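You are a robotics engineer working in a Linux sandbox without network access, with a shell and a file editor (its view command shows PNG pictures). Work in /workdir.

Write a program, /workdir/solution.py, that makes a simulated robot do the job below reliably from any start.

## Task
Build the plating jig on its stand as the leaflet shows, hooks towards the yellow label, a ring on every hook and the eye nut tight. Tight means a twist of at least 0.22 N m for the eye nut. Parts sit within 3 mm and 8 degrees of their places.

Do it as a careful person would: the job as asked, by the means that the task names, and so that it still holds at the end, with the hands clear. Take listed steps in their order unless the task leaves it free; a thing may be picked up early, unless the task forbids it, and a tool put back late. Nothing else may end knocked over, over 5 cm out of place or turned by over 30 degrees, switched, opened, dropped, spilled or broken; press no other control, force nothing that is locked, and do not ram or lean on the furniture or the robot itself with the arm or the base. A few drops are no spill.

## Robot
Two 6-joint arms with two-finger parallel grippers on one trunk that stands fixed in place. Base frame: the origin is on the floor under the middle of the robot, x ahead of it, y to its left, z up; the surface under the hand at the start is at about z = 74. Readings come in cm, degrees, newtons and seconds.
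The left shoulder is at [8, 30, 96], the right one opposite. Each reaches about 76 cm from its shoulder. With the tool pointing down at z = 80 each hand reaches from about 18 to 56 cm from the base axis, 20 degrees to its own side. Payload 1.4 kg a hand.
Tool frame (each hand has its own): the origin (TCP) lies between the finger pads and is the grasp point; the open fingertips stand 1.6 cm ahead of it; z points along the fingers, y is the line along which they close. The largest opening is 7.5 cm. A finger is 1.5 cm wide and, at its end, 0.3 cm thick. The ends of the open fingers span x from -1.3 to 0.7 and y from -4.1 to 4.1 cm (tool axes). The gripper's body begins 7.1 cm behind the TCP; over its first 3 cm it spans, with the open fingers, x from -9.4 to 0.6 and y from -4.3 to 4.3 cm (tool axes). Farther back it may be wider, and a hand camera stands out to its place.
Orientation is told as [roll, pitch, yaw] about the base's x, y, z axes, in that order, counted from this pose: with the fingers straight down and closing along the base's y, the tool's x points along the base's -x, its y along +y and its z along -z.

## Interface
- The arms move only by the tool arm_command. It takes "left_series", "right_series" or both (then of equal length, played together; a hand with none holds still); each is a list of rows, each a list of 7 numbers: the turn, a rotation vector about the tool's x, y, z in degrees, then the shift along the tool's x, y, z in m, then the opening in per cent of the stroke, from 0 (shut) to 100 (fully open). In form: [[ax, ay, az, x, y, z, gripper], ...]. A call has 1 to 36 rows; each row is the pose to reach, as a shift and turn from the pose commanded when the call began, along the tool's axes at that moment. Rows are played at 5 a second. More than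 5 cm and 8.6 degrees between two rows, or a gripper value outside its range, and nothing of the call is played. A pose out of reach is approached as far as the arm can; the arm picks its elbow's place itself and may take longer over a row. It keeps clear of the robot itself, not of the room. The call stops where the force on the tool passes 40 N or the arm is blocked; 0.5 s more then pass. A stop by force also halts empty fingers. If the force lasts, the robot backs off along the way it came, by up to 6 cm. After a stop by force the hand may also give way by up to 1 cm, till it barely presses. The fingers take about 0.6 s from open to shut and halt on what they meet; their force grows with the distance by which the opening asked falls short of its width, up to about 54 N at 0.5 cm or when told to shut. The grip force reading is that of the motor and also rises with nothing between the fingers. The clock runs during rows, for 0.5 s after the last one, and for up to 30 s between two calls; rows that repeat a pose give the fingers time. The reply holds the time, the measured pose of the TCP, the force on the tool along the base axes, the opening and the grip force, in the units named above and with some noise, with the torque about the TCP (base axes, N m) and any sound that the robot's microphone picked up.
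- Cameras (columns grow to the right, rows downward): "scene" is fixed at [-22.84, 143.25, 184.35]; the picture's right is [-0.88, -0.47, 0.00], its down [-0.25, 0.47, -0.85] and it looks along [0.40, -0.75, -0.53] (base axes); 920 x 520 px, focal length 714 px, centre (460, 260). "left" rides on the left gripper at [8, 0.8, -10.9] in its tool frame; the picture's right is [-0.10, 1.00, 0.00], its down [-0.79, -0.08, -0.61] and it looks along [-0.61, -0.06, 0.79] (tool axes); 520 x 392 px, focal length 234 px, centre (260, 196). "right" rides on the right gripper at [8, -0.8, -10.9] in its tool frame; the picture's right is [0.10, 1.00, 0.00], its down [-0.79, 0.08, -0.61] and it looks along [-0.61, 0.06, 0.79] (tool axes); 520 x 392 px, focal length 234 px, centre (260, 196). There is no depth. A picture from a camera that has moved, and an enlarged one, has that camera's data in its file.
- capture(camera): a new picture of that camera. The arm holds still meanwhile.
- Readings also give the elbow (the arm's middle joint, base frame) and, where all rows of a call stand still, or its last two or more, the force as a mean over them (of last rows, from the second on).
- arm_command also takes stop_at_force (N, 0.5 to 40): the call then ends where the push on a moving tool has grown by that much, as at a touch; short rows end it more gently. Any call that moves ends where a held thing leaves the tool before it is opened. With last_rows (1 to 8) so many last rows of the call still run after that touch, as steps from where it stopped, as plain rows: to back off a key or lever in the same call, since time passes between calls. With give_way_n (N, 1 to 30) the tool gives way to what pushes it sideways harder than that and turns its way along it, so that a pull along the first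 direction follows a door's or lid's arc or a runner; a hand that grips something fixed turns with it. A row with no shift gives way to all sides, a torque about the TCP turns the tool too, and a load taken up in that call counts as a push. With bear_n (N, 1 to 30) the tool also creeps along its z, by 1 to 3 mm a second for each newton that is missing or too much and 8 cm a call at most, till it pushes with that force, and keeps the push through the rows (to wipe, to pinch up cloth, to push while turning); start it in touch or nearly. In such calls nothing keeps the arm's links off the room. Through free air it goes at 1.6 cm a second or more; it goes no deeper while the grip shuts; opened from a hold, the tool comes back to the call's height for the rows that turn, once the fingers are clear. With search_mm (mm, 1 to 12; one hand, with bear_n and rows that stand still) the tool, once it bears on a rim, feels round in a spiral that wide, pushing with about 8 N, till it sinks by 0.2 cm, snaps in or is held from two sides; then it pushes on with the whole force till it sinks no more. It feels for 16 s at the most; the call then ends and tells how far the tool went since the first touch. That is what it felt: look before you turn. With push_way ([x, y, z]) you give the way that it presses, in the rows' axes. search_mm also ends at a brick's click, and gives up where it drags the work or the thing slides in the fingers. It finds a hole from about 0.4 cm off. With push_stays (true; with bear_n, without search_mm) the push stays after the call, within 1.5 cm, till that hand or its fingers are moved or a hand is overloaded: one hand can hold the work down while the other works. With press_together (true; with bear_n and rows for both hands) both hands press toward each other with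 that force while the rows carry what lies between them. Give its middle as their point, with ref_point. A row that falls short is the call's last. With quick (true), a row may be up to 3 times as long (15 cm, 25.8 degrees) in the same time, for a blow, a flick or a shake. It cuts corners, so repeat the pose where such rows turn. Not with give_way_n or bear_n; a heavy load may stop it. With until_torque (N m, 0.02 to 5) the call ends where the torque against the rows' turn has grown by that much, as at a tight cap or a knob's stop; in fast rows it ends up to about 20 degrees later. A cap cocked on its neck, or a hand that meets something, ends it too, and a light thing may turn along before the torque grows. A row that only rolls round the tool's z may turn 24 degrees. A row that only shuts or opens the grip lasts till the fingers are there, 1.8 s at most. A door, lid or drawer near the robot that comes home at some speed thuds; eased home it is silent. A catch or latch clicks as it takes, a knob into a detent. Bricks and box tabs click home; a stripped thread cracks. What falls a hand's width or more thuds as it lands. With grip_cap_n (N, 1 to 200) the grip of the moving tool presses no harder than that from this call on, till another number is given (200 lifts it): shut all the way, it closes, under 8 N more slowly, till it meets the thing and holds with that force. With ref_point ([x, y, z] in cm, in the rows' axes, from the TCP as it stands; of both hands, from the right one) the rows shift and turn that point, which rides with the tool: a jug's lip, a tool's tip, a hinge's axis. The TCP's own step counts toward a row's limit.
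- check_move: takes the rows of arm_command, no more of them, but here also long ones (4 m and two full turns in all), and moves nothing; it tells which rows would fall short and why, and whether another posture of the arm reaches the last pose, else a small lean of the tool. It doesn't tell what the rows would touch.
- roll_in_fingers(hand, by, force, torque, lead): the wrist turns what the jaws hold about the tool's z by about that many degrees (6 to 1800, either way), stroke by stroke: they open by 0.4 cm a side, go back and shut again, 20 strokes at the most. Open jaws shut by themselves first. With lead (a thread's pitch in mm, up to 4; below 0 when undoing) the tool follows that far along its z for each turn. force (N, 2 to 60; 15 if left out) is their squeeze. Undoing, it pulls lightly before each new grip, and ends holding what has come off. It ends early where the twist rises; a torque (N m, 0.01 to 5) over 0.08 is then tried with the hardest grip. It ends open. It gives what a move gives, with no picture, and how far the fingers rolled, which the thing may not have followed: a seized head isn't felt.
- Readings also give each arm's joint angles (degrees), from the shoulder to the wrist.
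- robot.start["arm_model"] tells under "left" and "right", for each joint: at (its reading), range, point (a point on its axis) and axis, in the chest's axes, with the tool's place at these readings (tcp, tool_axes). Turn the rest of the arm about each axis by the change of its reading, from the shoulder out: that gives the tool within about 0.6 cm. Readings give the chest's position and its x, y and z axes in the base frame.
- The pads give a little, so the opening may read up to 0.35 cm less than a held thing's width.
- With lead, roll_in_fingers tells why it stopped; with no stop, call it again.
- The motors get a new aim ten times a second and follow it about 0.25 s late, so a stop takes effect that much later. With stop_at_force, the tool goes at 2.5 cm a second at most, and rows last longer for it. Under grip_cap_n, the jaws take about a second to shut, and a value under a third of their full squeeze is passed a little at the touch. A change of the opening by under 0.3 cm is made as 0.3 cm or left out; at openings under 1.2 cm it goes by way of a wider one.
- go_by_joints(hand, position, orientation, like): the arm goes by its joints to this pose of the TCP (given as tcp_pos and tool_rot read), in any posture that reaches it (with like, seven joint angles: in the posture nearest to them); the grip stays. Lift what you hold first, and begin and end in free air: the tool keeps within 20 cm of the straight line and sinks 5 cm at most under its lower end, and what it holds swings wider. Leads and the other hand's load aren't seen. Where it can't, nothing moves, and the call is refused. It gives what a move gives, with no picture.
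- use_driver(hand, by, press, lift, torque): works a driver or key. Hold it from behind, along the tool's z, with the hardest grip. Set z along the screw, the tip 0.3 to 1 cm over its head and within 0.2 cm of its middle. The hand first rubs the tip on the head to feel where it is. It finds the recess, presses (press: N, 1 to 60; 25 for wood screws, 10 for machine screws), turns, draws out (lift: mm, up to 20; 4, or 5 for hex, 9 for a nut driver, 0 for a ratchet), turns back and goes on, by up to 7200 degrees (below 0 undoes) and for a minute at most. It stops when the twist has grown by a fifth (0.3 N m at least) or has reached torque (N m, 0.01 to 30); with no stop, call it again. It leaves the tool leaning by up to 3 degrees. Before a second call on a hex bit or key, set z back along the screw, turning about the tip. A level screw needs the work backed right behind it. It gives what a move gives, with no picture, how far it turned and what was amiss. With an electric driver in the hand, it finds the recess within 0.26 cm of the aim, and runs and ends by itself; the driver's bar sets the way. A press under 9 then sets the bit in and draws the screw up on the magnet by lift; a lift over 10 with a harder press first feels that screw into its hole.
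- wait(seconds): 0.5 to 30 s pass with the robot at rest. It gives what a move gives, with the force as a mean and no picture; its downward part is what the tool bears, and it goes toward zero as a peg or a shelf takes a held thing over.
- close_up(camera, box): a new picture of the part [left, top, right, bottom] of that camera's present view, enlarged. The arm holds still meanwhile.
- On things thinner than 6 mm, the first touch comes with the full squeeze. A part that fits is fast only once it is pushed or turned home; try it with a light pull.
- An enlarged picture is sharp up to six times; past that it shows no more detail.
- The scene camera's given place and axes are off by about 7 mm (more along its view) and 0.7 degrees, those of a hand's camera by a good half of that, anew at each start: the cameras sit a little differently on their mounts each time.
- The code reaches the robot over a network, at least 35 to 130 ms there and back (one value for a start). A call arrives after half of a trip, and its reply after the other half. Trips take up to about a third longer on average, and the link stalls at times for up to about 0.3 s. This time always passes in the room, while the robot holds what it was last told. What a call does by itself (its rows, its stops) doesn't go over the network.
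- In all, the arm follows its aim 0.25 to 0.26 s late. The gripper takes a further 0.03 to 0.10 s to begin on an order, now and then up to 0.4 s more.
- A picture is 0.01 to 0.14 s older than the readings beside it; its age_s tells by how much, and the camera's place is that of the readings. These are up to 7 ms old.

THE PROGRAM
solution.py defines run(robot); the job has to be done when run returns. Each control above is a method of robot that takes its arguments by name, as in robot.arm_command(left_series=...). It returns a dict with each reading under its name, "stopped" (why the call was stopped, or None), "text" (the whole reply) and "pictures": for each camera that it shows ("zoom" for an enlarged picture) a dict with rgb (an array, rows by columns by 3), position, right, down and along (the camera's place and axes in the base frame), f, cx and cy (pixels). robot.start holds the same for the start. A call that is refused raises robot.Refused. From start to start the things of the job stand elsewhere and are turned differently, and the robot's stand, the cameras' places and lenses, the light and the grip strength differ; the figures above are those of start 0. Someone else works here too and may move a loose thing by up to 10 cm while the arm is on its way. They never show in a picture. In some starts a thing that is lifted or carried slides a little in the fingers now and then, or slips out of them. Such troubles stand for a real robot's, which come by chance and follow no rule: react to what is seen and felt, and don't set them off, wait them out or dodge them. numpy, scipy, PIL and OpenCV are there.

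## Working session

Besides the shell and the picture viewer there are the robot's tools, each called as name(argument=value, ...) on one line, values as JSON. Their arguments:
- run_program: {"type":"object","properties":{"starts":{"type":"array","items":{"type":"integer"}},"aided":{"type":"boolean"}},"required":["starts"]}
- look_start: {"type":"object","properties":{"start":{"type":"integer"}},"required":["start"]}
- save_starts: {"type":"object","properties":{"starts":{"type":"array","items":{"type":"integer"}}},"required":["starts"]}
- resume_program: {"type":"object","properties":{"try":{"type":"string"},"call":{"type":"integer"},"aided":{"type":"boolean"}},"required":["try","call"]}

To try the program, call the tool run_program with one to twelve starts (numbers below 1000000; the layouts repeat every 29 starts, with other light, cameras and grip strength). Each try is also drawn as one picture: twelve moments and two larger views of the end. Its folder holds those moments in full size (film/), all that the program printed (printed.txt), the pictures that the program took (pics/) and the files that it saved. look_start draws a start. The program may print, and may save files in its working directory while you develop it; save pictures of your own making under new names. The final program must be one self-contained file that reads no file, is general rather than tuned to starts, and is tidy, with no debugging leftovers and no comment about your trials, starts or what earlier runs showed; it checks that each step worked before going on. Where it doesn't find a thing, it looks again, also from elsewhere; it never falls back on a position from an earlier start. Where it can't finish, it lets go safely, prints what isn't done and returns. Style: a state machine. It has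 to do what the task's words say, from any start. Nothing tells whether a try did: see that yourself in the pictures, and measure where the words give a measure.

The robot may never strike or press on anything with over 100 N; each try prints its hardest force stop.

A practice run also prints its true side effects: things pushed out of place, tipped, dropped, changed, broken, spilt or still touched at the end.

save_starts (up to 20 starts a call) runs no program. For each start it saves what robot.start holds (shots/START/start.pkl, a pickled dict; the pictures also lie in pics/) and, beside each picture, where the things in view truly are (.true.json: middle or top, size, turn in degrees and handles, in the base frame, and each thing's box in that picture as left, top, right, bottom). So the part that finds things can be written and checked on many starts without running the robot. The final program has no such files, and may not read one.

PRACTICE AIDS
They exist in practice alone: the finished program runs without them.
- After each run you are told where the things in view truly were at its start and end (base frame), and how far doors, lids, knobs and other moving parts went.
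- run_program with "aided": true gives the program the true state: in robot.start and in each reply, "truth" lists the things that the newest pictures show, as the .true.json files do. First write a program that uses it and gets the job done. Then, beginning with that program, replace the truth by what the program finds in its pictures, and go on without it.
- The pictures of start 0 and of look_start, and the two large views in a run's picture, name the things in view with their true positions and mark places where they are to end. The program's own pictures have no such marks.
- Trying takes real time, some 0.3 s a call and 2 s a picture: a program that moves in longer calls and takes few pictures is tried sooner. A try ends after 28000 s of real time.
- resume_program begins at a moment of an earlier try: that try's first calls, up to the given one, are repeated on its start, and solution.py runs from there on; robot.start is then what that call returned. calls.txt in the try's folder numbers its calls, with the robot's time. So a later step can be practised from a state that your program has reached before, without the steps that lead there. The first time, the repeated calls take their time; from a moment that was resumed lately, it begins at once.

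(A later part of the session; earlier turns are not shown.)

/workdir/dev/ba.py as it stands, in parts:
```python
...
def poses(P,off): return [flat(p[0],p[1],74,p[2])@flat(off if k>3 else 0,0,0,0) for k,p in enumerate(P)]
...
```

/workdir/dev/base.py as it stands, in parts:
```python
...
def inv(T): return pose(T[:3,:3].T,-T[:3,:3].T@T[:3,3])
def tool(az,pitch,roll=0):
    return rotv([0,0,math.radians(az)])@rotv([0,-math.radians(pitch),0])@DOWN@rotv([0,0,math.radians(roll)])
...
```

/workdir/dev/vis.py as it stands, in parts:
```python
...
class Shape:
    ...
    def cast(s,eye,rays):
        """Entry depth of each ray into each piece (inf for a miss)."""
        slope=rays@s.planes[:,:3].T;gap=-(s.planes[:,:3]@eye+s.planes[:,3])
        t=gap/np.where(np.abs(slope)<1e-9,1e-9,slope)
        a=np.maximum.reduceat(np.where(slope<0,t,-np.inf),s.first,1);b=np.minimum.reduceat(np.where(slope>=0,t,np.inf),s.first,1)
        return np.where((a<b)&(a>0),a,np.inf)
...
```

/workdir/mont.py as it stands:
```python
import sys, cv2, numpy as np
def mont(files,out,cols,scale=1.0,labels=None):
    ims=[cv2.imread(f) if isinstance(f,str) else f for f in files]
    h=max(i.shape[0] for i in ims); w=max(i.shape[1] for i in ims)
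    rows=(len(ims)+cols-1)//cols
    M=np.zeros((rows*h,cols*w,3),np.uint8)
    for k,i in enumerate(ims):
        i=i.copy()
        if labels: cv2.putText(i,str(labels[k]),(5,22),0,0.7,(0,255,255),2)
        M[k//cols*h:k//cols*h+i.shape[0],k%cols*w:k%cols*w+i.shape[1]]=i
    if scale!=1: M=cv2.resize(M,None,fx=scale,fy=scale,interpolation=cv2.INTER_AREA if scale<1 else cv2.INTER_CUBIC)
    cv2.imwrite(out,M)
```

```bash
mkdir -p /workdir/src; cd /workdir; cat > src/a_head.py <<'E'
"""Builds the plating jig: tubes, hook bars, rings, washer and eye nut, in the leaflet's order.

One Kalman filter holds the arms' calibration, the cameras' mounts and the pose of every thing; it is fed by
fitting the things' outlines to pictures. A sampling planner picks hand, grasp and path for each part, and a
state machine takes each part from "find" to "check". Lengths are in cm, angles in degrees unless noted.
"""
import math

import cv2
import numpy as np
from scipy.spatial import ConvexHull

TABLE = 74.0
SIDES = {"left": 1.0, "right": -1.0}
RANDOM = np.random.default_rng(0)


class Trouble(Exception):
    """A step did not work out; the state machine decides what comes next."""


# ---------------------------------------------------------------- poses

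def unit(v):
    v = np.asarray(v, float)
    return v / (np.linalg.norm(v, axis=-1, keepdims=True) + 1e-12)


def rotation(vector):
    """Rotation matrix of a rotation vector in radians."""
    return cv2.Rodrigues(np.asarray(vector, float))[0]


def rotation_vector(R):
    axis = np.array([R[2, 1] - R[1, 2], R[0, 2] - R[2, 0], R[1, 0] - R[0, 1]]) / 2
    sine, cosine = np.linalg.norm(axis), (np.trace(R) - 1) / 2
    if sine < 1e-6:
        return axis if cosine > 0 else cv2.Rodrigues(np.ascontiguousarray(R))[0].ravel()
    return axis * math.atan2(sine, cosine) / sine


def turn(axis, degrees):
    """Pose (or stack of poses) turned about the x, y or z axis."""
    a = np.radians(np.asarray(degrees, float))
    T = np.zeros(a.shape + (4, 4))
    k = "xyz".index(axis)
    i, j = (k + 1) % 3, (k + 2) % 3
    T[..., k, k] = T[..., 3, 3] = 1
    T[..., i, i] = T[..., j, j] = np.cos(a)
    T[..., j, i] = np.sin(a)
    T[..., i, j] = -np.sin(a)
    return T


def shift(x=0.0, y=0.0, z=0.0):
    """Pose (or stack of poses) shifted from the origin."""
    p = np.stack(np.broadcast_arrays(x, y, z), -1)
    T = np.tile(np.eye(4), p.shape[:-1] + (1, 1))
    T[..., :3, 3] = p
    return T


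def pose(R, p):
    T = np.eye(4)
    T[:3, :3], T[:3, 3] = R, p
    return T


def inverse(T):
    return np.linalg.inv(T)


def carry(T, points):
    """Points of a frame, seen from its parent."""
    return np.asarray(points, float) @ np.swapaxes(T[..., :3, :3], -1, -2) + (
        T[:3, 3] if T.ndim == 2 else T[..., None, :3, 3])


def nudge(step):
    """Pose of a small step: three shifts and a rotation vector in radians."""
    return pose(rotation(step[3:]), step[:3])


def step_of(T):
    return np.r_[T[:3, 3], rotation_vector(T[:3, :3])]


def apart(A, B):
    """Distance and angle between two poses."""
    step = step_of(inverse(A) @ B)
    return np.linalg.norm(step[:3]), math.degrees(np.linalg.norm(step[3:]))


def spread(*sigmas):
    """Standard deviations of a pose: (shift, angle) or three shifts and three angles."""
    s = np.repeat(np.array(sigmas, float), 6 // len(sigmas))
    return np.r_[s[:3], np.radians(s[3:])]


def ramp(x, low, high):
    return np.clip((x - low) / (high - low), 0, 1)


DOWN = turn("y", 180)


def pointing(azimuth, pitch, roll=0.0):
    """Tool orientation: fingers raised by pitch from straight down, towards the azimuth."""
    return turn("z", azimuth) @ turn("y", -np.asarray(pitch)) @ DOWN @ turn("z", roll)


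# ---------------------------------------------------------------- the arms' kinematics

LIMITS = np.array([[-148, 173], [-88, 118], [2, 175], [-88, 88], [2, 178], [-118, 118]], float)
UPPER_ARM, FOREARM, FOREARM_RISE, WRIST, HAND, HAND_OFFSET, SHOULDER = 26.4, 24.5, 6.0, 7.4, 16.63, 4.4, 2.0
JOINT_AXES = (2, 1, 1, 1, 0, 2)


def links(sign, q):
    """Frames of the six joints and of the tool, from the arm's base; sign is 1 on the left."""
    q = np.asarray(q, float)
    base = turn("z", -sign * q[..., 0])
    shoulder = base @ shift(SHOULDER) @ turn("y", q[..., 1])
    elbow = shoulder @ shift(z=UPPER_ARM) @ turn("y", q[..., 2] - 90)
    wrist = elbow @ shift(FOREARM, 0, FOREARM_RISE) @ turn("y", q[..., 3] - 90)
    swing = wrist @ shift(z=-WRIST) @ turn("x", sign * (q[..., 4] - 90))
    roll = swing @ turn("z", sign * q[..., 5])
    return base, shoulder, elbow, wrist, swing, roll, roll @ shift(-HAND_OFFSET, 0, -HAND) @ DOWN


def joints_for(sign, T):
    """Joint angles for tool poses in the arm's base, and how many degrees they have to spare."""
    R = T[..., :3, :3]
    V = T[..., :3, 3] - R @ [HAND_OFFSET, 0, HAND]
    azimuth = np.degrees(np.arctan2(V[..., 1], V[..., 0]))
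    level = turn("z", -azimuth)[..., :3, :3] @ R
    pitch = np.arctan2(-level[..., 0, 2], -level[..., 2, 2])
    swing = np.degrees(np.arcsin(np.clip(level[..., 1, 2], -1, 1)))
    out = np.hypot(V[..., 0], V[..., 1]) - SHOULDER + WRIST * np.sin(pitch)
    up = V[..., 2] + WRIST * np.cos(pitch)
    fore = math.hypot(FOREARM, FOREARM_RISE)
    cosine = (out ** 2 + up ** 2 - UPPER_ARM ** 2 - fore ** 2) / (2 * UPPER_ARM * fore)
    bend = np.arccos(np.clip(cosine, -1, 1))
    shoulder = np.degrees(np.arctan2(out, up) - np.arctan2(fore * np.sin(bend), UPPER_ARM + fore * np.cos(bend)))
    elbow = np.degrees(bend + math.atan2(FOREARM_RISE, FOREARM))
    wrist = (np.degrees(pitch) - shoulder - elbow) % 360 - 180
    rest = (turn("x", -swing) @ turn("y", -np.degrees(pitch)))[..., :3, :3] @ level @ DOWN[:3, :3]
    roll = np.degrees(np.arctan2(rest[..., 1, 0], rest[..., 0, 0]))
    q = np.stack([-sign * azimuth, shoulder, elbow, wrist, 90 + sign * swing, sign * roll], -1)
    spare = np.minimum(q - LIMITS[:, 0], LIMITS[:, 1] - q)
    spare[..., 2] = np.minimum(spare[..., 2], (np.degrees(bend) - 14) / 2 - 100 * np.maximum(cosine - 1, 0))
    spare[..., 4] -= 8
    return q, spare.min(-1)
E
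cat > /tmp/r.py <<'E'
exec(open('src/a_head.py').read())
import pickle,itertools
np.set_printoptions(precision=1,suppress=True,linewidth=200)
q=np.array([10,20,80,30,70,40.]);print(joints_for(-1,links(-1,q)[-1]))
def spare(g,T): return joints_for(g,shift(-6,-30*g,-96)@T)[1]
def study(skews,tilts,label):
  print(label)
  for rx in (31.4,36.4,41.4,46.4):
   for ry in (-18.7,-13.7,-8.7,-3.7,1.3,21.3):
    if (rx,ry) not in USED: continue
    sx,sy=rx+13.1,ry+22.2;out=[]
    for lvl,(dy,ztop,zh) in enumerate(((0,79.6,82.4),(-7.8,79.1,90),(-15.6,78.3,97.6))):
      M=np.full((4,4),-99.)
      for g in (1,-1):
       for roll in (90,-90):
        for sk in skews:
         lean=np.arange(-50,51,10.)
         G=turn('y',-sk)@turn('x',lean)@DOWN@turn('z',roll)@shift(z=-1)
         pick=np.array([np.minimum(spare(g,shift(rx+4.2*k,ry+dy,ztop)@G),spare(g,shift(rx+4.2*k,ry+dy,ztop+4)@G)) for k in range(4)])
         if lvl!=1: lean=np.arange(-80,81,10.)
         G=turn('y',-sk)@turn('x',lean)@DOWN@turn('z',roll)@shift(z=-1)
         hang=np.array([np.max([np.minimum(spare(g,shift(sx-2.5,sy+y,zh)@turn('y',-t)@G),spare(g,shift(sx-3.5,sy+y,zh+1.5)@turn('y',-t)@G)) for t in tilts],0) for y in (-12,-4,4,12)])
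         if lvl!=1: pick=pick.max(1,keepdims=True);hang=hang.max(1,keepdims=True)
         M=np.maximum(M,np.minimum(pick[:,None],hang[None]).max(2))
      out.append(max(min(M[i,p[i]] for i in range(4)) for p in itertools.permutations(range(4))))
    print('  ',rx,ry,np.array(out))
LAY=pickle.load(open('dev/lay.pkl','rb'));USED={tuple(min(L['large ring'])[:2]) for L in LAY.values()}
study([0],[0,15,30],'tilt30');study([0,15,30,45],[0,15],'skew45+tilt15')
E
python /tmp/r.py
```

```text
(array([10., 20., 80., 30., 70., 40.]), np.float64(26.119607444104396))
tilt30
   31.4 -3.7 [34.9 23.3 32. ]
   36.4 -13.7 [29.8 23.8 27.3]
   36.4 -8.7 [29.8 20.9 20.9]
   36.4 -3.7 [28.6 18.  25.5]
   36.4 1.3 [27.6 17.  28.5]
   36.4 21.3 [27.9 15.9 11.9]
   41.4 -18.7 [17.9 15.5 16.6]
   41.4 -13.7 [19.2 15.6 16.1]
   41.4 -8.7 [19.3 16.2 10.8]
   41.4 -3.7 [17.9 16.3 16.8]
   46.4 -18.7 [ -8.  -13.3 -11.4]
   46.4 -13.7 [  1.2  -9.9 -12.6]
   46.4 -8.7 [  5.   -1.8 -16.9]
skew45+tilt15
   31.4 -3.7 [45.4 28.2 40.7]
   36.4 -13.7 [44.1 30.7 33.2]
   36.4 -8.7 [43.3 29.4 32.9]
   36.4 -3.7 [43.7 29.1 36.9]
   36.4 1.3 [40.4 26.4 39.3]
   36.4 21.3 [38.2 20.  18.5]
   41.4 -18.7 [37.2 26.  32.8]
   41.4 -13.7 [39.4 29.4 26.8]
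   41.4 -8.7 [40.1 27.4 28.8]
   41.4 -3.7 [40.5 27.4 32.2]
   46.4 -18.7 [32.3 21.9 25.4]
   46.4 -13.7 [33.8 26.5 18.5]
   46.4 -8.7 [33.8 27.5 22.9]
```

```bash
cd /workdir; python -c "
import pickle,numpy as np,cv2
from mont import mont
ims=[];S=[0,5,20,24,26,28]
for s in S:
  p=pickle.load(open(f'shots/{s}/start.pkl','rb'))['pictures']
  ims.append(np.ascontiguousarray(p['scene']['rgb'][60:460,150:800,::-1]))
mont(ims,'v/a.png',3,.85,S)
ims=[]
S=[0,5,20,24,26,28]
for s in S:
  p=pickle.load(open(f'shots/{s}/start.pkl','rb'))['pictures']
  ims+=[np.ascontiguousarray(p[c]['rgb'][::-1,::-1,::-1]) for c in ('left','right')]
mont(ims,'v/b.png',4,.8,np.repeat(S,2).tolist())
"
```

```text
(no output)
```

View /workdir/v/a.png

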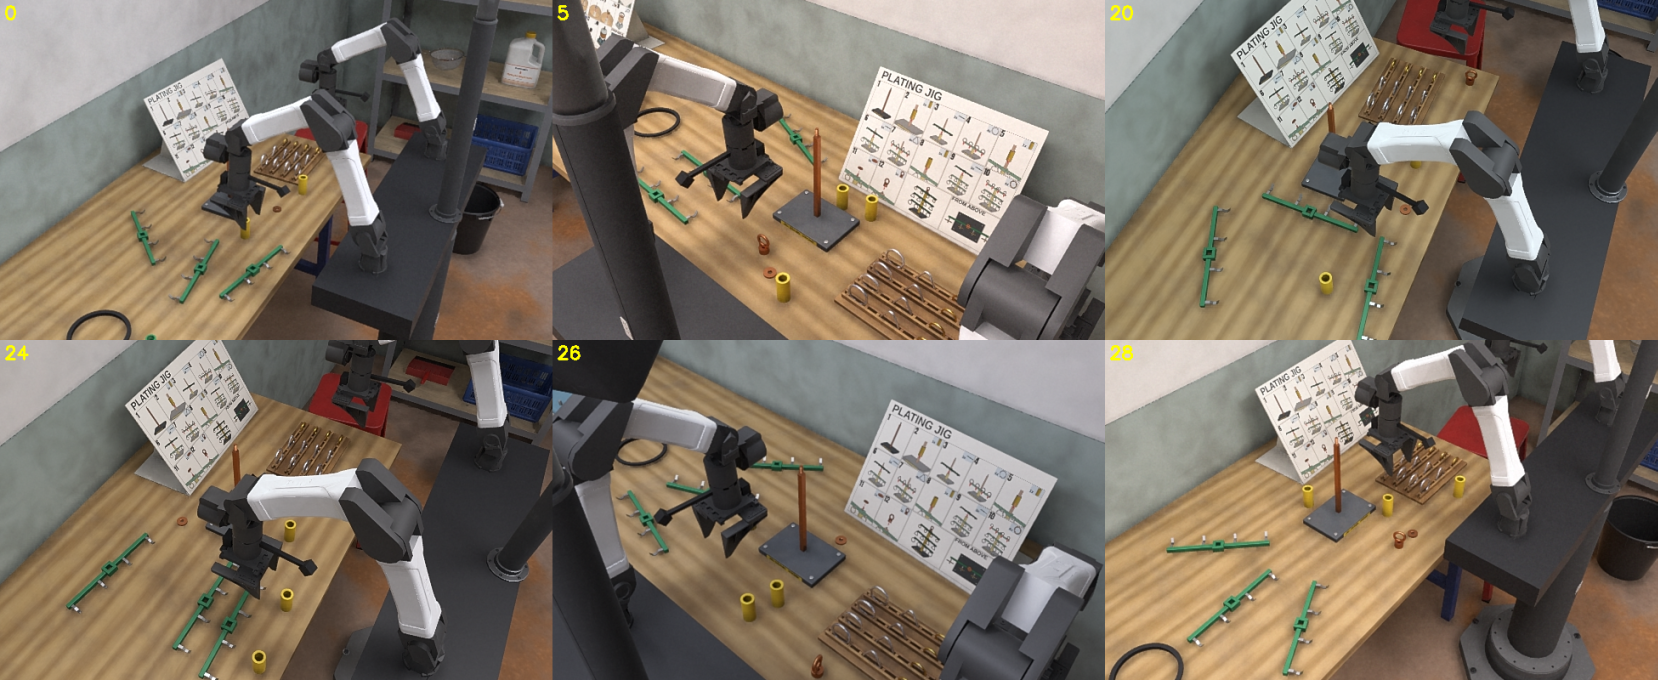

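View /workdir/v/b.png

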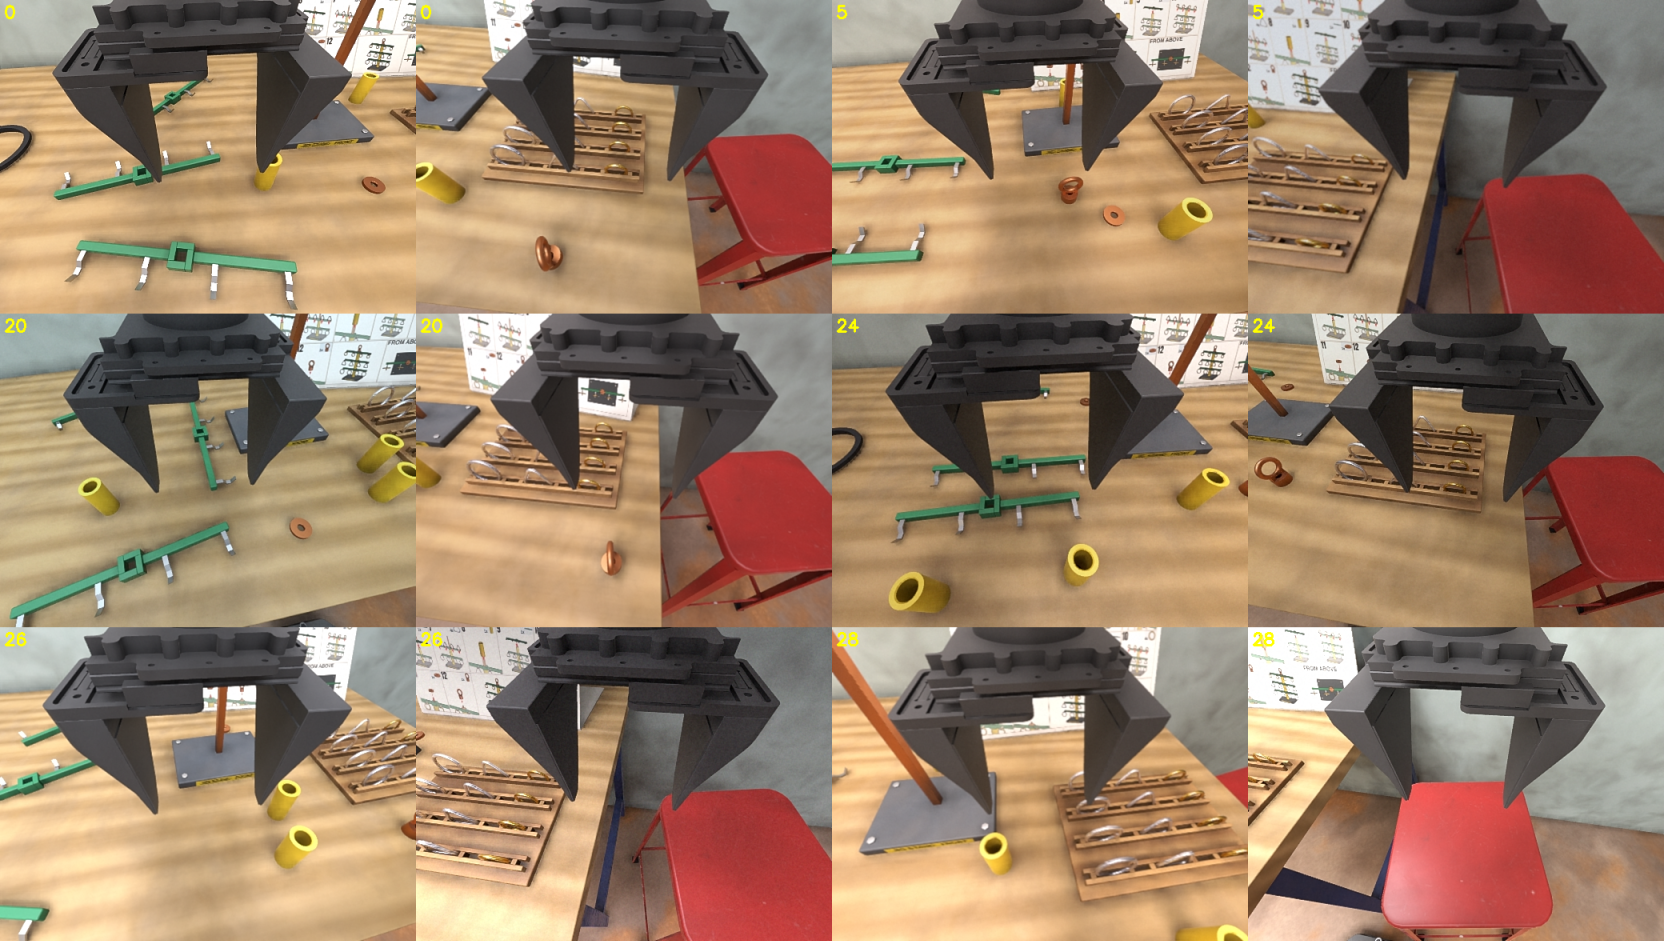

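```bash
cd /workdir; cat > src/b_shapes.py <<'E'


# ---------------------------------------------------------------- shapes of the things

def block(xs, ys, zs):
    return np.array([[x, y, z] for x in xs for y in ys for z in zs], float)


def circle(radius, count, z=0.0):
    a = np.arange(count) * 2 * math.pi / count
    return np.c_[radius * np.cos(a), radius * np.sin(a), np.full(count, z)]


def drum(radius, low, high, count=32):
    return np.vstack([circle(radius, count, low), circle(radius, count, high)])


def upright_circle(radius, z=0.0):
    return circle(radius, 48)[:, [2, 0, 1]] + [0, 0, z]


def rounded_triangle(side, radius):
    """Centre line of a triangle in the y-z plane, apex up, about its centroid."""
    points = []
    for corner in (90, 210, 330):
        centre = side / math.sqrt(3) * np.array([math.cos(math.radians(corner)), math.sin(math.radians(corner))])
        arc = np.radians(corner + np.linspace(-60, 60, 5))
        points += list(centre + radius * np.c_[np.cos(arc), np.sin(arc)])
        ahead = np.array([math.cos(math.radians(corner + 150)), math.sin(math.radians(corner + 150))])
        points += list(points[-1] + np.arange(1, 12)[:, None] / 12 * side * ahead)
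    return np.c_[np.zeros(len(points)), points]


class Shape:
    """Painted convex pieces and at most one closed wire.

    slim is half the width of its thinnest telling part; rough is how far its outline may be misjudged.
    """

    def __init__(self, pieces=(), wire=None, slim=0.5, rough=0.02):
        self.wire, self.slim, self.rough = wire, slim, rough
        self.paints = np.array([paint for _, paint in pieces] + ([wire[2]] if wire else []))
        self.planes, self.first = np.zeros((0, 4)), []
        self.ends, self.faces, self.owner = np.zeros((0, 2, 3)), np.zeros((0, 2, 4)), np.zeros(0, int)
        for index, (points, _) in enumerate(pieces):
            hull = ConvexHull(points)
            self.first.append(len(self.planes))
            self.planes = np.vstack([self.planes, np.unique(hull.equations.round(5) + 0.0, axis=0)])
            creases = [(np.delete(corners, k), [face, other])
                       for face, (corners, others) in enumerate(zip(hull.simplices, hull.neighbors))
                       for k, other in enumerate(others)
                       if other > face and hull.equations[face, :3] @ hull.equations[other, :3] < 0.9999]
            self.ends = np.vstack([self.ends, [points[corners] for corners, _ in creases]])
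            self.faces = np.vstack([self.faces, [hull.equations[pair] for _, pair in creases]])
            self.owner = np.r_[self.owner, [index] * len(creases)]
        self.boxes = np.array([[points.min(0), points.max(0)] for points, _ in pieces]
                              + ([[wire[0].min(0) - wire[1], wire[0].max(0) + wire[1]]] if wire else []))
        self.corners = block(*np.array([self.boxes[:, 0].min(0), self.boxes[:, 1].max(0)]).T)
        self.middle = self.corners.mean(0)
        self.radius = np.linalg.norm(self.corners[0] - self.middle)

    def depths(self, eye, rays):
        """How far along each ray each part is met; infinite for a miss."""
        found = []
        if self.first:
            slope = rays @ self.planes[:, :3].T
            t = -(self.planes[:, :3] @ eye + self.planes[:, 3]) / np.where(np.abs(slope) < 1e-9, 1e-9, slope)
            enter = np.maximum.reduceat(np.where(slope < 0, t, -np.inf), self.first, 1)
            leave = np.minimum.reduceat(np.where(slope >= 0, t, np.inf), self.first, 1)
            found.append(np.where((enter < leave) & (enter > 0), enter, np.inf))
        if self.wire:
            line, length = self.wire[0] - eye, np.linalg.norm(rays, axis=1, keepdims=True)
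            along = rays / length @ line.T
            hit = ((line ** 2).sum(1) - along ** 2 < self.wire[1] ** 2) & (along > 0)
            found.append(np.where(hit, along, np.inf).min(1, keepdims=True) / length)
        return np.hstack(found)

    def rim(self, eye):
        """The outline as seen from the eye: its segments, their outward directions and their parts."""
        facing = self.faces[..., :3] @ eye + self.faces[..., 3] > 0
        on_rim = facing[:, 0] != facing[:, 1]
        ends, outward, owner = self.ends[on_rim], self.faces[on_rim, :, :3].sum(1), self.owner[on_rim]
        if self.wire:
            line = np.stack([self.wire[0], np.roll(self.wire[0], 1, 0)], 1)
            across = unit(np.cross(line[:, 1] - line[:, 0], line[:, 0] - eye))
            for side in (across, -across):
                ends = np.vstack([ends, line + self.wire[1] * side[:, None]])
                outward, owner = np.vstack([outward, side]), np.r_[owner, [len(self.first)] * len(line)]
        return ends, outward, owner


PLATE_TOP, POST_TOP, STUD_FOOT, STUD_TOP = 1.4, 23.8, 24.2, 26.0
TUBE_LENGTH, HUB_HEIGHT, WASHER_HEIGHT, EYE_CENTRE = 6.0, 1.6, 0.5, 3.55
HOOK_PLACES = (-12.0, -4.0, 4.0, 12.0)
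HOOK_PROFILE = ((-0.5, 1.0), (-1.59, 1.0), (-2.18, 0.4), (-2.88, 0.4), (-3.68, 1.28))
DIP_X, DIP_Z = -2.53, 0.4
SLOT_PITCH, ROW_PITCH, RACK_FLOOR = 4.2, 7.8, 0.9


def bar_pieces():
    section = [(x * a, 0.74 + z * b) for x, z in ((0.52, 0.54), (0.45, 0.61)) for a in (1, -1) for b in (1, -1)]
    pieces = [(block((-1.4, 1.4), (-1.4, 1.4), (0, HUB_HEIGHT)), "green")]
    pieces += [(np.array([(x, sign * y, z) for x, z in section for y in (1.4, 13.0)]), "green") for sign in (1, -1)]
    for place in HOOK_PLACES:
        for stretch in zip(HOOK_PROFILE, HOOK_PROFILE[1:]):
            corners = [(x, place + y, z - down) for x, z in stretch for y in (-0.28, 0.28) for down in (0, 0.27)]
            pieces.append((np.array(corners), "mirror"))
    return pieces


def rack_pieces():
    pieces = [(block((-9.2, 9.2), (-12.5, 12.5), (0, RACK_FLOOR)), "rack")]
    for slot in (np.arange(4) - 1.5) * SLOT_PITCH:
        pieces += [(block((slot + side * 0.35, slot + side * 0.85), (-11.7, 11.7), (RACK_FLOOR, 2.1)), "rack")
                   for side in (1, -1)]
    return pieces


def hand_shape(opening):
    """Fingers and gripper body in the tool's frame."""
    pieces = [(block((-9.4, 0.6), (-4.5, 4.5), (-9.0, -7.1)), "gripper"),
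              (drum(3.0, -19.0, -9.0, 8) - [HAND_OFFSET, 0, 0], "gripper")]
    stations = ((1.6, -0.55, 0.0, 0.22), (-1.5, -3.3, 0.0, 0.72), (-5.7, -7.0, 0.35, 2.7))
    for sign in (1, -1):
        for pair, paint in ((stations[:2], "finger"), (stations[1:], "gripper")):
            pieces.append((np.array([(x, sign * (opening / 2 + y), z) for z, back, inner, outer in pair
                                     for x in (back, 0.62) for y in (inner, outer)]), paint))
        pieces.append((block((-9.4, 0.62), sign * (opening / 2 + np.array([0.35, 2.7])), (-7.1, -5.7)), "gripper"))
    return Shape(pieces, slim=0.6)


SHAPES = {
    "stand": Shape([(block((-6, 6), (-8.5, 8.5), (0, PLATE_TOP)), "grey"),
                    (np.vstack([block((-0.6, 0.6), (-0.6, 0.6), (PLATE_TOP, POST_TOP)),
                                block((-0.4, 0.4), (-0.4, 0.4), (STUD_FOOT,))]), "copper"),
                    (np.vstack([drum(0.36, STUD_FOOT, STUD_TOP - 0.2, 16), circle(0.31, 16, STUD_TOP)]), "copper")],
                   slim=0.6),
    "rack": Shape(rack_pieces(), slim=1.0, rough=0.12),
    "leaflet": Shape([(carry(turn("y", 20), block((0, 0.2), (-21, 21), (0, 28.3))), "paper")], slim=3.0, rough=0.3),
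    "tube": Shape([(drum(1.4, -TUBE_LENGTH / 2, TUBE_LENGTH / 2), "yellow")], slim=1.0),
    "bar": Shape(bar_pieces(), slim=0.5),
    "washer": Shape([(drum(1.4, -WASHER_HEIGHT / 2, WASHER_HEIGHT / 2), "copper")], slim=0.4),
    "nut": Shape([(drum(1.2, 0, 1.4), "copper")]
                 + [(block((-0.25, 0.25), (0.58 * sign, 1.12 * sign), (1.4, 2.4)), "copper") for sign in (1, -1)],
                 wire=(upright_circle(1.35, EYE_CENTRE), 0.35, "copper"), slim=0.35),
    "large ring": Shape(wire=(upright_circle(2.23), 0.22, "steel"), slim=0.2, rough=0.05),
    "triangle ring": Shape(wire=(rounded_triangle(3.5, 0.45), 0.2, "steel"), slim=0.2, rough=0.05),
    "small ring": Shape(wire=(upright_circle(1.55), 0.2, "brass"), slim=0.2, rough=0.04),
}
RING_KINDS = ("large ring", "triangle ring", "small ring")
LINK_SHAPES = {1: Shape([(block((-3, 3), (-3.3, 3.3), (-3, UPPER_ARM + 3)), "robot")]),
               2: Shape([(block((-3, FOREARM + 3), (-3.3, 3.3), (0, FOREARM_RISE + 3)), "robot")]),
               3: Shape([(block((-3, 7), (-3.3, 3.3), (-WRIST - 3, 3)), "robot")])}
E
cat > src/c_vision.py <<'E'


# ---------------------------------------------------------------- pictures

WOOD = np.array([0.21, 0.33, 5.05])
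PAINTS = {
    "green": lambda red, warm, light: ramp(-red, 0.05, 0.35),
    "yellow": lambda red, warm, light: ramp(warm - 1.5 * red, 0.25, 0.6) * ramp(red, -0.1, 0),
    "copper": lambda red, warm, light: ramp(red, 0.29, 0.43) * ramp(warm - 1.5 * red, 0.35, 0.15),
    "grey": lambda red, warm, light: ramp(warm, 0.25, 0.1) * ramp(red, -0.25, -0.12),
    "finger": lambda red, warm, light: ramp(warm, 0.3, 0.15) * ramp(light, 4.9, 4.4),
    "paper": lambda red, warm, light: ramp(warm, 0.22, 0.12) * ramp(red, -0.12, -0.05) * ramp(light, 4.9, 5.15),
    "rack": lambda red, warm, light: ramp(red, 0.23, 0.31),
    "steel": lambda red, warm, light: ramp(warm + red, 0.6, 0.3) * ramp(red, -0.25, -0.12),
    "brass": lambda red, warm, light: ramp(warm, 0.55, 0.85),
}


class View:
    """One picture, with the frame of its camera and the camera's colour cast."""

    def __init__(self, picture, frame, cast):
        self.rgb, self.frame, self.cast = picture["rgb"].astype(np.float32), frame, cast
        self.focal, self.centre = picture["f"], np.array([picture["cx"], picture["cy"]])
        self.size = np.array(self.rgb.shape[1::-1])
        self.maps = {}
        self.refresh()

    def refresh(self):
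        self.camera = self.frame.world()
        self.eye = self.camera[:3, 3]

    def local(self, points):
        return (points - self.eye) @ self.camera[:3, :3]

    def project(self, points):
        local = self.local(points)
        return self.centre + self.focal * local[..., :2] / np.maximum(local[..., 2:], 0.5)

    def rays(self, pixels):
        flat = (pixels - self.centre) / self.focal
        return np.concatenate([flat, np.ones(flat.shape[:-1] + (1,))], -1) @ self.camera[:3, :3].T

    def on_level(self, pixels, z):
        rays = self.rays(pixels)
        return self.eye + rays * (z - self.eye[2]) / np.minimum(rays[..., 2:], -1e-3)

    def inside(self, pixels, border=4):
        return np.all((pixels > border) & (pixels < self.size - border), -1)

    def colour(self, rgb):
        """Redness, warmth and lightness, with the camera's cast taken out."""
        r, g, b = np.moveaxis(np.log(rgb + 6), -1, 0)
        return r - g - self.cast[0], g - b - self.cast[1], (r + g + b) / 3 - self.cast[2]

    def paint_map(self, paint, blur=0):
        if (paint, blur) not in self.maps:
            if blur:
                self.maps[paint, blur] = cv2.GaussianBlur(self.paint_map(paint), (0, 0), blur / 2)
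            else:
                self.maps[paint, blur] = PAINTS[paint](*self.colour(self.rgb)).astype(np.float32)
        return self.maps[paint, blur]

    def slopes(self, points, normals, origin):
        """How the points move along their normals in the picture, per step of their thing about the origin."""
        local = self.local(points)
        gradient = np.c_[normals, -(normals * local[:, :2]).sum(1) / local[:, 2]] * self.focal / local[:, 2:]
        gradient = gradient @ self.camera[:3, :3].T
        return np.c_[gradient, np.cross(points - origin, gradient)]


def lookup(image, pixels):
    pixels = (pixels - 0.5).astype(np.float32)
    return cv2.remap(image, pixels[..., 0], pixels[..., 1], cv2.INTER_LINEAR, borderMode=cv2.BORDER_REPLICATE)


def colour_cast(view):
    """The camera's cast, from the table's wood; None if too little of it shows."""
    pixels = view.project(block(np.arange(28, 62.0), np.arange(-25, 60.0), (TABLE,)))
    pixels = pixels[view.inside(pixels)]
    if len(pixels) < 300:
        return None
    red, warm, light = view.colour(lookup(view.rgb, pixels[None])[0])
    wood = (red > 0.08) & (red < 0.5) & (warm > 0.15) & (warm < 0.7) & (light > 4.2)
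    return np.median([red[wood], warm[wood], light[wood]], 1) - WOOD + view.cast if wood.sum() > 200 else None


def first_hits(view, pixels, shape, T):
    """Depth at which each pixel's ray meets each part of a shape."""
    rays, to_middle = view.rays(pixels), carry(T, shape.middle) - view.eye
    near = np.linalg.norm(np.cross(unit(rays), to_middle), axis=1) < shape.radius
    depths = np.full((len(pixels), len(shape.paints)), np.inf)
    if near.any():
        depths[near] = shape.depths((view.eye - T[:3, 3]) @ T[:3, :3], rays[near] @ T[:3, :3])
    return depths


def outline(view, shape, T, others, gap=6.0):
    """Points of a shape's outline that should show in the picture, their picture normals and their paints."""
    ends, outward, owner = shape.rim((view.eye - T[:3, 3]) @ T[:3, :3])
    ends, outward = carry(T, ends), outward @ T[:3, :3].T
    pixels = view.project(ends)
    lengths = np.linalg.norm(np.diff(np.clip(pixels, -view.size, 2 * view.size), axis=1)[:, 0], axis=1)
    lengths *= np.isin(shape.paints[owner], list(PAINTS))
    counts = np.diff(np.r_[0, np.round(np.cumsum(np.minimum(lengths / gap, 120)))]).astype(int)
    which = np.repeat(np.arange(len(counts)), counts)
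    share = (np.arange(len(which)) - (np.cumsum(counts) - counts)[which] + 0.5) / counts[which]
    along = ends[which, 1] - ends[which, 0]
    points = ends[which, 0] + along * share[:, None]
    shown = view.inside(view.project(points)) & (view.local(points)[:, 2] > 2)
    which, along, points = which[shown], along[shown], points[shown]
    pixels, depth, owner = view.project(points), view.local(points)[:, 2:], owner[which]
    normals = unit(view.project(points + along * 1e-3) - pixels)[:, ::-1] * [-1, 1]
    normals *= np.sign(((view.project(points + 1e-3 * outward[which]) - pixels) * normals).sum(1))[:, None]
    paints, count = shape.paints[owner], len(points)
    probes = np.vstack([pixels - 1.5 * normals, pixels + 3.0 * normals])
    clear = np.ones(count, bool)
    for index, (other, place) in enumerate([(shape, T)] + others):
        hits = first_hits(view, probes, other, place)
        if index == 0:
            hits[np.arange(count), owner] = np.inf
        alike = np.isfinite(hits[count:]) & (paints[:, None] == other.paints)
        clear &= ~((np.minimum(hits[:count], hits[count:]) < depth - 0.1) | alike).any(1)
    return points[clear], normals[clear], paints[clear]


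def find_edges(view, pixels, normals, paints, reach):
    """Where along each normal its paint ends, and how clearly."""
    offsets = np.arange(-reach - 4, reach + 5.0)
    line = pixels[:, None] + offsets[:, None] * normals[:, None]
    tangents = normals[:, None, ::-1] * [-1, 1]
    rgb = sum(lookup(view.rgb, line + k * tangents) for k in (-1, 0, 1)) / 3
    colour, painted = view.colour(rgb), np.zeros(rgb.shape[:2])
    for paint in set(paints):
        painted[paints == paint] = PAINTS[paint](*colour)[paints == paint]

    def mean_at(values, *places):
        return sum(values[:, k:k + 2 * reach + 1] for k in places) / len(places)

    jump = np.linalg.norm(mean_at(rgb, 3) - mean_at(rgb, 5), axis=2)
    score = (mean_at(painted, 1, 2, 3) - mean_at(painted, 5, 6, 7)) * (0.6 + 0.4 * ramp(jump, 0, 60))
    places, rows = np.arange(-reach, reach + 1), np.arange(len(pixels))
    best = np.argmax(score * (1 - 0.4 * (places / (reach + 1)) ** 2), 1)
    near = rgb[rows[:, None], best[:, None] + np.arange(9)]
    change = np.maximum((-np.diff(near, axis=1) * (near[:, :2] - near[:, 7:]).mean(1)[:, None]).sum(2), 0)
    change[:, [0, -1]] = 0
    change = np.maximum(change - 0.3 * change.max(1, keepdims=True), 0)
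    return places[best] + change @ (np.arange(8) - 3.5) / (change.sum(1) + 1e-9), score[rows, best]


def stepped(T, step, origin):
    """T after a step in world axes about the origin."""
    R = rotation(step[3:])
    return pose(R, origin - R @ origin + step[:3]) @ T


def coarse_step(view, shape, T, others, prior):
    """Random search, within the prior, for the step that lays the outline on its paints' borders."""
    origin = T[:3, 3]
    points, normals, paints = outline(view, shape, T, others)
    if len(points) < 8:
        return np.zeros(6)
    picked = RANDOM.permutation(len(points))[:90]
    points, normals, paints = points[picked], normals[picked], paints[picked]
    root = np.linalg.cholesky(prior)
    slopes = view.slopes(points, normals, origin) @ root
    stiffness = slopes.T @ slopes / len(points)
    doubt = math.sqrt(np.trace(stiffness))
    if doubt < 1.0:
        return np.zeros(6)
    slim = shape.slim * view.focal / np.median(view.local(points)[:, 2])
    scale = max(min(doubt / 1.5, slim), 1.5)
    tries = RANDOM.normal(size=(int(np.clip(400 * doubt / scale, 400, 2000)), 6)) * 1.3
    tries[0] = 0
    for _ in range(4 + int(math.log2(scale))):
        steps = tries @ root.T
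        pixels = view.project(points + steps[:, None, :3] + np.cross(steps[:, None, 3:], points - origin))
        score, blur = -0.008 * (tries ** 2).sum(1), 2 ** int(math.log2(scale))
        for paint in set(paints):
            image, k = view.paint_map(paint, blur), paints == paint
            inner, outer = (lookup(image, pixels[:, k] + sign * scale * normals[k]) for sign in (-1, 1))
            score += (inner - outer).sum(1) / len(points)
        best = tries[np.argsort(-score)[:12]]
        jitter = np.linalg.cholesky(np.linalg.inv(3 * np.eye(6) + stiffness / (0.7 * scale) ** 2))
        tries = np.vstack([best, np.repeat(best, 20, 0) + RANDOM.normal(size=(240, 6)) @ jitter.T])
        scale = max(scale * 0.6, 1.5)
    return root @ best[0]


class Fit:
    """A shape's outline fitted to a picture, starting from a pose T with a prior on steps about its origin."""

    def __init__(self, view, shape, T, others, prior):
        origin, self.quality, self.count, self.surprise = T[:3, 3], 0.0, 0, 0.0
        self.step, self.covariance, self.pose = coarse_step(view, shape, T, others, prior), prior, T
        certainty = np.linalg.inv(prior)
        for reach in (5, 3, 2):
            place = stepped(T, self.step, origin)
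            points, normals, paints = outline(view, shape, place, others, 5.0)
            self.count = len(points)
            if self.count < 10:
                return
            offsets, score = find_edges(view, view.project(points), normals, paints, reach)
            slopes = np.c_[view.slopes(points, normals, place[:3, 3]), np.ones(self.count)]
            noise = np.hypot(0.4, shape.rough * view.focal / view.local(points)[:, 2])
            base = np.zeros((7, 7))
            base[:6, :6], base[6, 6] = certainty, 1 / (0.7 * np.median(noise)) ** 2
            change = np.zeros(7)
            for _ in range(4):
                miss = offsets - slopes @ change
                trust = (score > 0.2) / (1 + (miss / np.maximum(0.5 * reach, 1.5 * noise)) ** 2) ** 2
                weights = trust / noise ** 2 * min(1.0, 30 / (trust.sum() + 1e-9))
                total = base + slopes.T @ (slopes * weights[:, None])
                change = np.linalg.solve(total, slopes.T @ (weights * offsets) - base @ np.r_[self.step, 0])
            self.step = np.r_[self.step[:3] + change[:3],
                              rotation_vector(rotation(change[3:6]) @ rotation(self.step[3:]))]
        self.pose, self.covariance = stepped(T, self.step, origin), np.linalg.inv(total)[:6, :6]
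        self.quality = np.mean((score > 0.2) & (np.abs(offsets - slopes @ change) < np.maximum(1.2, 1.5 * noise)))
        self.surprise = self.step @ certainty @ self.step


# ---------------------------------------------------------------- what is believed about the poses

def skew(v):
    return np.array([[0, -v[2], v[1]], [v[2], 0, -v[0]], [-v[1], v[0], 0]])


class Belief:
    """Covariance of the errors of all frames, six numbers each."""

    def __init__(self):
        self.frames, self.covariance = [], np.zeros((0, 0))

    def enrol(self, frame):
        frame.slots = slice(len(self.covariance), len(self.covariance) + 6)
        self.frames.append(frame)
        self.covariance = np.pad(self.covariance, (0, 6))

    def reset(self, frame, sigmas):
        self.covariance[frame.slots] = self.covariance[:, frame.slots] = 0
        self.loosen(frame, sigmas)

    def loosen(self, frame, sigmas):
        self.covariance[frame.slots, frame.slots] += np.diag(sigmas ** 2)

    def fade(self, frame, keep, sigmas):
        """Lets a frame's offset fade to zero and its doubt return to the given sigmas."""
        frame.T = nudge(keep * step_of(frame.T))
        self.covariance[frame.slots] *= keep
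        self.covariance[:, frame.slots] *= keep
        self.loosen(frame, sigmas * math.sqrt(1 - keep ** 2))

    def relative(self, frame, reference, origin):
        """How the errors move a frame against another, about the origin, and the covariance of that."""
        effect = frame.effect(origin) - reference.effect(origin)
        return effect, effect @ self.covariance @ effect.T + np.diag(spread(0.01, 0.02) ** 2)

    def absorb(self, frame, camera, fit):
        """Takes in a fit of a frame's pose against a camera."""
        wanted = inverse(camera.world()) @ fit.pose
        effect, prior = self.relative(frame, camera, frame.world()[:3, 3])
        gain = self.covariance @ effect.T @ np.linalg.inv(prior)
        self.covariance -= gain @ (prior - fit.covariance) @ gain.T
        self.covariance = (self.covariance + self.covariance.T) / 2
        for _ in range(2 if np.linalg.norm(fit.step[3:]) > 0.02 else 1):
            goal, now = camera.world() @ wanted, frame.world()
            errors = gain @ np.r_[goal[:3, 3] - now[:3, 3], rotation_vector(goal[:3, :3] @ now[:3, :3].T)]
            for each in self.frames:
                each.correct(errors[each.slots])


class Frame:
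    """An uncertain pose on a parent frame; None is the world."""

    def __init__(self, belief, parent, T, sigmas):
        self.belief = belief
        belief.enrol(self)
        self.put(parent, T, sigmas)

    def put(self, parent, T, sigmas):
        self.parent, self.T = parent, T
        self.belief.reset(self, sigmas)

    def world(self):
        return self.T if self.parent is None else self.parent.world() @ self.T

    def correct(self, errors):
        self.T = self.T @ nudge(errors)

    def own_effect(self, origin):
        T = self.world()
        R = T[:3, :3]
        return np.block([[R, skew(T[:3, 3] - origin) @ R], [np.zeros((3, 3)), R]])

    def effect(self, origin):
        """This frame's step about the origin, in world axes, per error of every frame."""
        effect = np.zeros((6, len(self.belief.covariance))) if self.parent is None else self.parent.effect(origin)
        effect[:, self.slots] = self.own_effect(origin)
        return effect


class Linkage(Frame):
    """An arm from its base to its tool; its errors are the offsets of the joint readings."""

    def __init__(self, belief, base, sign, reading):
        self.sign, self.offsets = sign, np.zeros(6)
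        super().__init__(belief, base, np.eye(4), np.radians([1.5, 1.0, 1.5, 2.0, 2.5, 3.0]))
        self.read(reading)

    def read(self, reading):
        self.reading = reading
        self.links = links(self.sign, reading + self.offsets)
        self.T = self.links[-1]

    def correct(self, errors):
        self.offsets = self.offsets + np.degrees(errors)
        self.read(self.reading)

    def own_effect(self, origin):
        base, senses = self.parent.world(), (-self.sign, 1, 1, 1, self.sign, self.sign)
        columns = []
        for link, axis, sense in zip(self.links, JOINT_AXES, senses):
            T = base @ link
            columns.append(np.r_[np.cross(T[:3, 3] - origin, T[:3, axis]), T[:3, axis]] * sense)
        return np.array(columns).T


class Thing(Frame):
    def __init__(self, belief, kind, parent, T, sigmas):
        self.kind, self.shape, self.done = kind, SHAPES[kind], False
        super().__init__(belief, parent, T, sigmas)

    def middle(self):
        return carry(self.world(), self.shape.middle)
E
cat > dev/t1.py <<'E'
import pickle,time,sys
sys.path.insert(0,'.')
for f in ('a_head','b_shapes','c_vision'): exec(open(f'src/{f}.py').read())
from mont import mont
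np.set_printoptions(precision=2,suppress=True,linewidth=170)
def campose(p):
    U,_,V=np.linalg.svd(np.array([p['right'],p['down'],p['along']]).T);return pose(U@V,p['position'])
def draw(view,items,S=2,hands=[]):
    im=cv2.resize(view.rgb[:,:,::-1].astype(np.uint8),None,fx=S,fy=S,interpolation=cv2.INTER_CUBIC)
    for k,(sh,T) in enumerate(items):
        P,N,paint=outline(view,sh,T,items[:k]+items[k+1:]+hands,6)
        for p in view.project(P)*S: cv2.circle(im,(int(p[0]),int(p[1])),1,(255,0,255),-1)
    return im
class A: pass
def setup(L,st):
    B=Belief();arms={}
    for side,g in SIDES.items():
        a=A();a.base=Frame(B,None,shift(6,30*g,96),spread(.8,1.));a.link=Linkage(B,a.base,g,np.delete(st[side+'_joint angles'],2))
        a.tool=Frame(B,a.link,np.eye(4),spread(.15,.3));p=st['pictures'][side]
        a.cam=Frame(B,a.tool,inverse(a.tool.world())@campose(p),spread(.3,.5));arms[side]=a
        a.cast=colour_cast(View(p,a.cam,np.zeros(3)))
    return B,arms
def look(B,view,things,hands,log=True):
    for t in things:
        view.refresh();T=t.world();eff,prior=B.relative(t,view.frame,T[:3,3])
        f=Fit(view,t.shape,T,[(o.shape,o.world()) for o in things if o is not t]+hands(),prior)
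        ok=f.quality>.5 and f.surprise<30
        if ok: B.absorb(t,view.frame,f)
        if log and f.count>=10: print(f' {t.kind[:5]}:{f.quality:.2f}/{f.count}/{f.surprise:.0f}'+('' if ok else '!'),end='')
    view.refresh()
    if log: print()
if __name__=='__main__':
    st=pickle.load(open('shots/3/start.pkl','rb'))
    L=pickle.load(open('runs/008_start3/log.pkl','rb'))[:]+pickle.load(open('runs/009_start3/log.pkl','rb'))
    B,arms=setup(L,st);flat=spread(.5,.5,.02,.1,.1,4)
    th=[Thing(B,'stand',None,shift(54.5,8.5,74),flat)]
    th+=[Thing(B,'bar',None,shift(x,y,74)@turn('z',a)@shift(1.15),flat) for x,y,a in [(31.2,43.8,163),(43.7,49.4,0),(61.6,27.5,55)]]
    th+=[Thing(B,'tube',None,shift(x,y,77),flat) for x,y in [(38.9,-3.3),(38.1,12.9),(33.4,-17.4)]]
    th+=[Thing(B,'washer',None,shift(31.6,26.1,74.25),flat),Thing(B,'nut',None,shift(40.7,3.6,74)@turn('z',-60),flat)]
    rack=Thing(B,'rack',None,shift(47.5,-21.5,74),flat);th.append(rack)
    for r,(k,z) in enumerate(zip(RING_KINDS,(3.35,2.56,2.65))):
        th+=[Thing(B,k,rack,shift((i-1.5)*4.2,(1-r)*7.8,z),spread(.2,.1,.03,2,4,2)) for i in range(4)]
    th.append(Thing(B,'leaflet',None,shift(72.4,-15.9,74)@turn('z',-3),spread(1,1,.3,.1,3,3)))
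    H=hand_shape(7.5);ims=[];t0=time.time()
    for l in L:
        if l.get('tag') not in('s','survey','full','zoom'): continue
        a=arms[l['side']];q=np.delete(l['r'][l['side']+'_joint angles'],2)
        B.fade(a.tool,math.exp(-np.linalg.norm(q-a.link.reading)/30),spread(.15,.3));a.link.read(q)
        v=View(l['pic'],a.cam,a.cast)
        if l['tag']=='s':
            T=a.tool.world();f=Fit(v,H,T,[],B.relative(a.tool,a.cam,T[:3,3])[1]);B.absorb(a.tool,a.cam,f);print('hand',f.quality,f.count,f.step)
        print(l['tag'],l['side'],end='') if l['tag']=='zoom' else 0
        look(B,v,th,lambda:[(H,a.tool.world())],l['tag']=='zoom')
        if l['tag']=='zoom': ims.append(draw(v,[(t.shape,t.world()) for t in th],1,[(H,a.tool.world())]))
    print(time.time()-t0)
    for t in th: print(t.kind,step_of(t.world())*[1,1,1,57.3,57.3,57.3])
    for a in arms.values(): print(a.link.offsets,step_of(a.base.T)*[1,1,1,57.3,57.3,57.3])
    mont(ims[2:5]+ims[5:6]+ims[7:],'v/a.png',3,1.)
E
python dev/t1.py
```

```text
hand 1.0 48 [-0.12  0.12  0.16  0.   -0.01 -0.  ]
hand 0.8823529411764706 51 [-0.38  0.18  0.88  0.   -0.01  0.  ]
hand 0.9375 48 [-0.01 -0.    0.02 -0.   -0.    0.  ]
hand 0.8823529411764706 51 [-0.01  0.    0.03 -0.   -0.    0.  ]
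zoom left bar:0.62/149/7
zoom left bar:0.97/211/0
zoom left washe:0.08/99/0!
zoom left stand:0.11/19/0! tube:1.00/65/2 tube:1.00/95/1 nut:0.53/181/1
zoom left stand:0.13/60/2! tube:1.00/41/0 nut:0.53/200/4
zoom left stand:0.90/93/1 leafl:0.48/110/0!
zoom left tube:1.00/145/50!
zoom right rack:0.39/101/0! large:0.57/35/1 large:0.52/29/0 large:0.33/27/0! trian:0.60/84/6 trian:0.66/64/2 trian:0.73/49/3 trian:0.48/29/0! small:1.00/21/3 small:1.00/20/2 small:0.32/19/4! small:0.91/23/23 leafl:1.00/15/0
zoom right rack:0.09/101/0! small:0.90/105/2 small:0.90/81/4 small:0.95/21/8
zoom right tube:1.00/73/1 rack:0.22/116/0! large:0.68/130/0 large:0.55/89/1 large:0.40/42/0! large:0.45/11/0! trian:0.47/30/0! trian:0.58/26/4 trian:0.61/23/1 trian:0.00/17/0!
zoom right stand:0.65/75/2 bar:0.67/12/0 bar:0.88/42/16 tube:0.89/18/0 tube:0.82/11/7 tube:0.89/46/1 nut:0.75/28/2 rack:0.03/232/0! large:0.59/27/1 large:0.84/32/1 large:0.32/22/1! large:0.32/38/1! trian:0.48/33/2! trian:0.67/39/2 trian:0.62/37/2 trian:0.61/31/0 small:0.50/22/1! small:0.63/35/4 small:0.20/25/17! small:0.65/34/6 leafl:0.98/46/0
zoom right stand:0.78/41/7 rack:0.03/37/0! large:0.75/60/1 leafl:0.86/191/0
10.659285545349121
stand [54.42  8.66 74.11  0.05  0.34 -0.07]
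bar [ 29.87  44.37  73.99   0.01   0.01 163.49]
bar [44.81 49.73 74.01  0.11  0.04 -0.31]
bar [62.47 28.77 73.94 -0.02  0.07 55.32]
tube [38.93 -3.2  77.02 -0.02 -0.16  1.31]
tube [38.09 13.01 77.02  0.02 -0.07 -1.13]
tube [ 33.39 -17.46  76.97   0.02  -0.01  -8.94]
washer [31.49 26.26 74.26 -0.   -0.01 -0.28]
nut [ 40.68   3.75  73.9   -0.    -0.1  -59.22]
rack [ 48.1  -21.67  74.02   0.19   0.07  -0.13]
large ring [ 41.45 -13.71  77.41   0.33   1.96  -0.41]
large ring [ 45.34 -13.69  77.41  -0.56  -4.75   0.52]
large ring [ 49.57 -13.73  77.35  -0.01  -3.33  -2.03]
large ring [ 54.01 -13.72  77.43   0.17   5.43  -0.47]
triangle ring [ 41.48 -21.5   76.66  -0.7   -3.5    2.42]
triangle ring [ 45.67 -21.63  76.63  -0.91  -2.22  -1.27]
triangle ring [ 49.9  -21.61  76.61  -1.81  -3.46  -5.17]
triangle ring [ 54.06 -21.57  76.61  -0.19   0.08  -0.95]
small ring [ 41.18 -29.39  76.59   0.07  -6.75   1.67]
small ring [ 45.4  -29.38  76.57   0.08  -4.71   0.46]
small ring [ 49.89 -29.37  76.66   0.2    3.78  -0.67]
small ring [ 53.83 -29.39  76.6   -0.17 -10.51  -0.01]
leaflet [ 67.74 -15.48  74.69   0.15   9.96  -2.91]
[ 0.45  0.18 -0.15  0.64  2.35 -0.61] [ 5.86 29.95 95.74 -0.1  -0.81 -0.2 ]
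[ 0.22  0.62  0.35  1.5   1.29 -3.1 ] [  6.63 -29.88  95.83  -0.07  -1.17   0.1 ]
```

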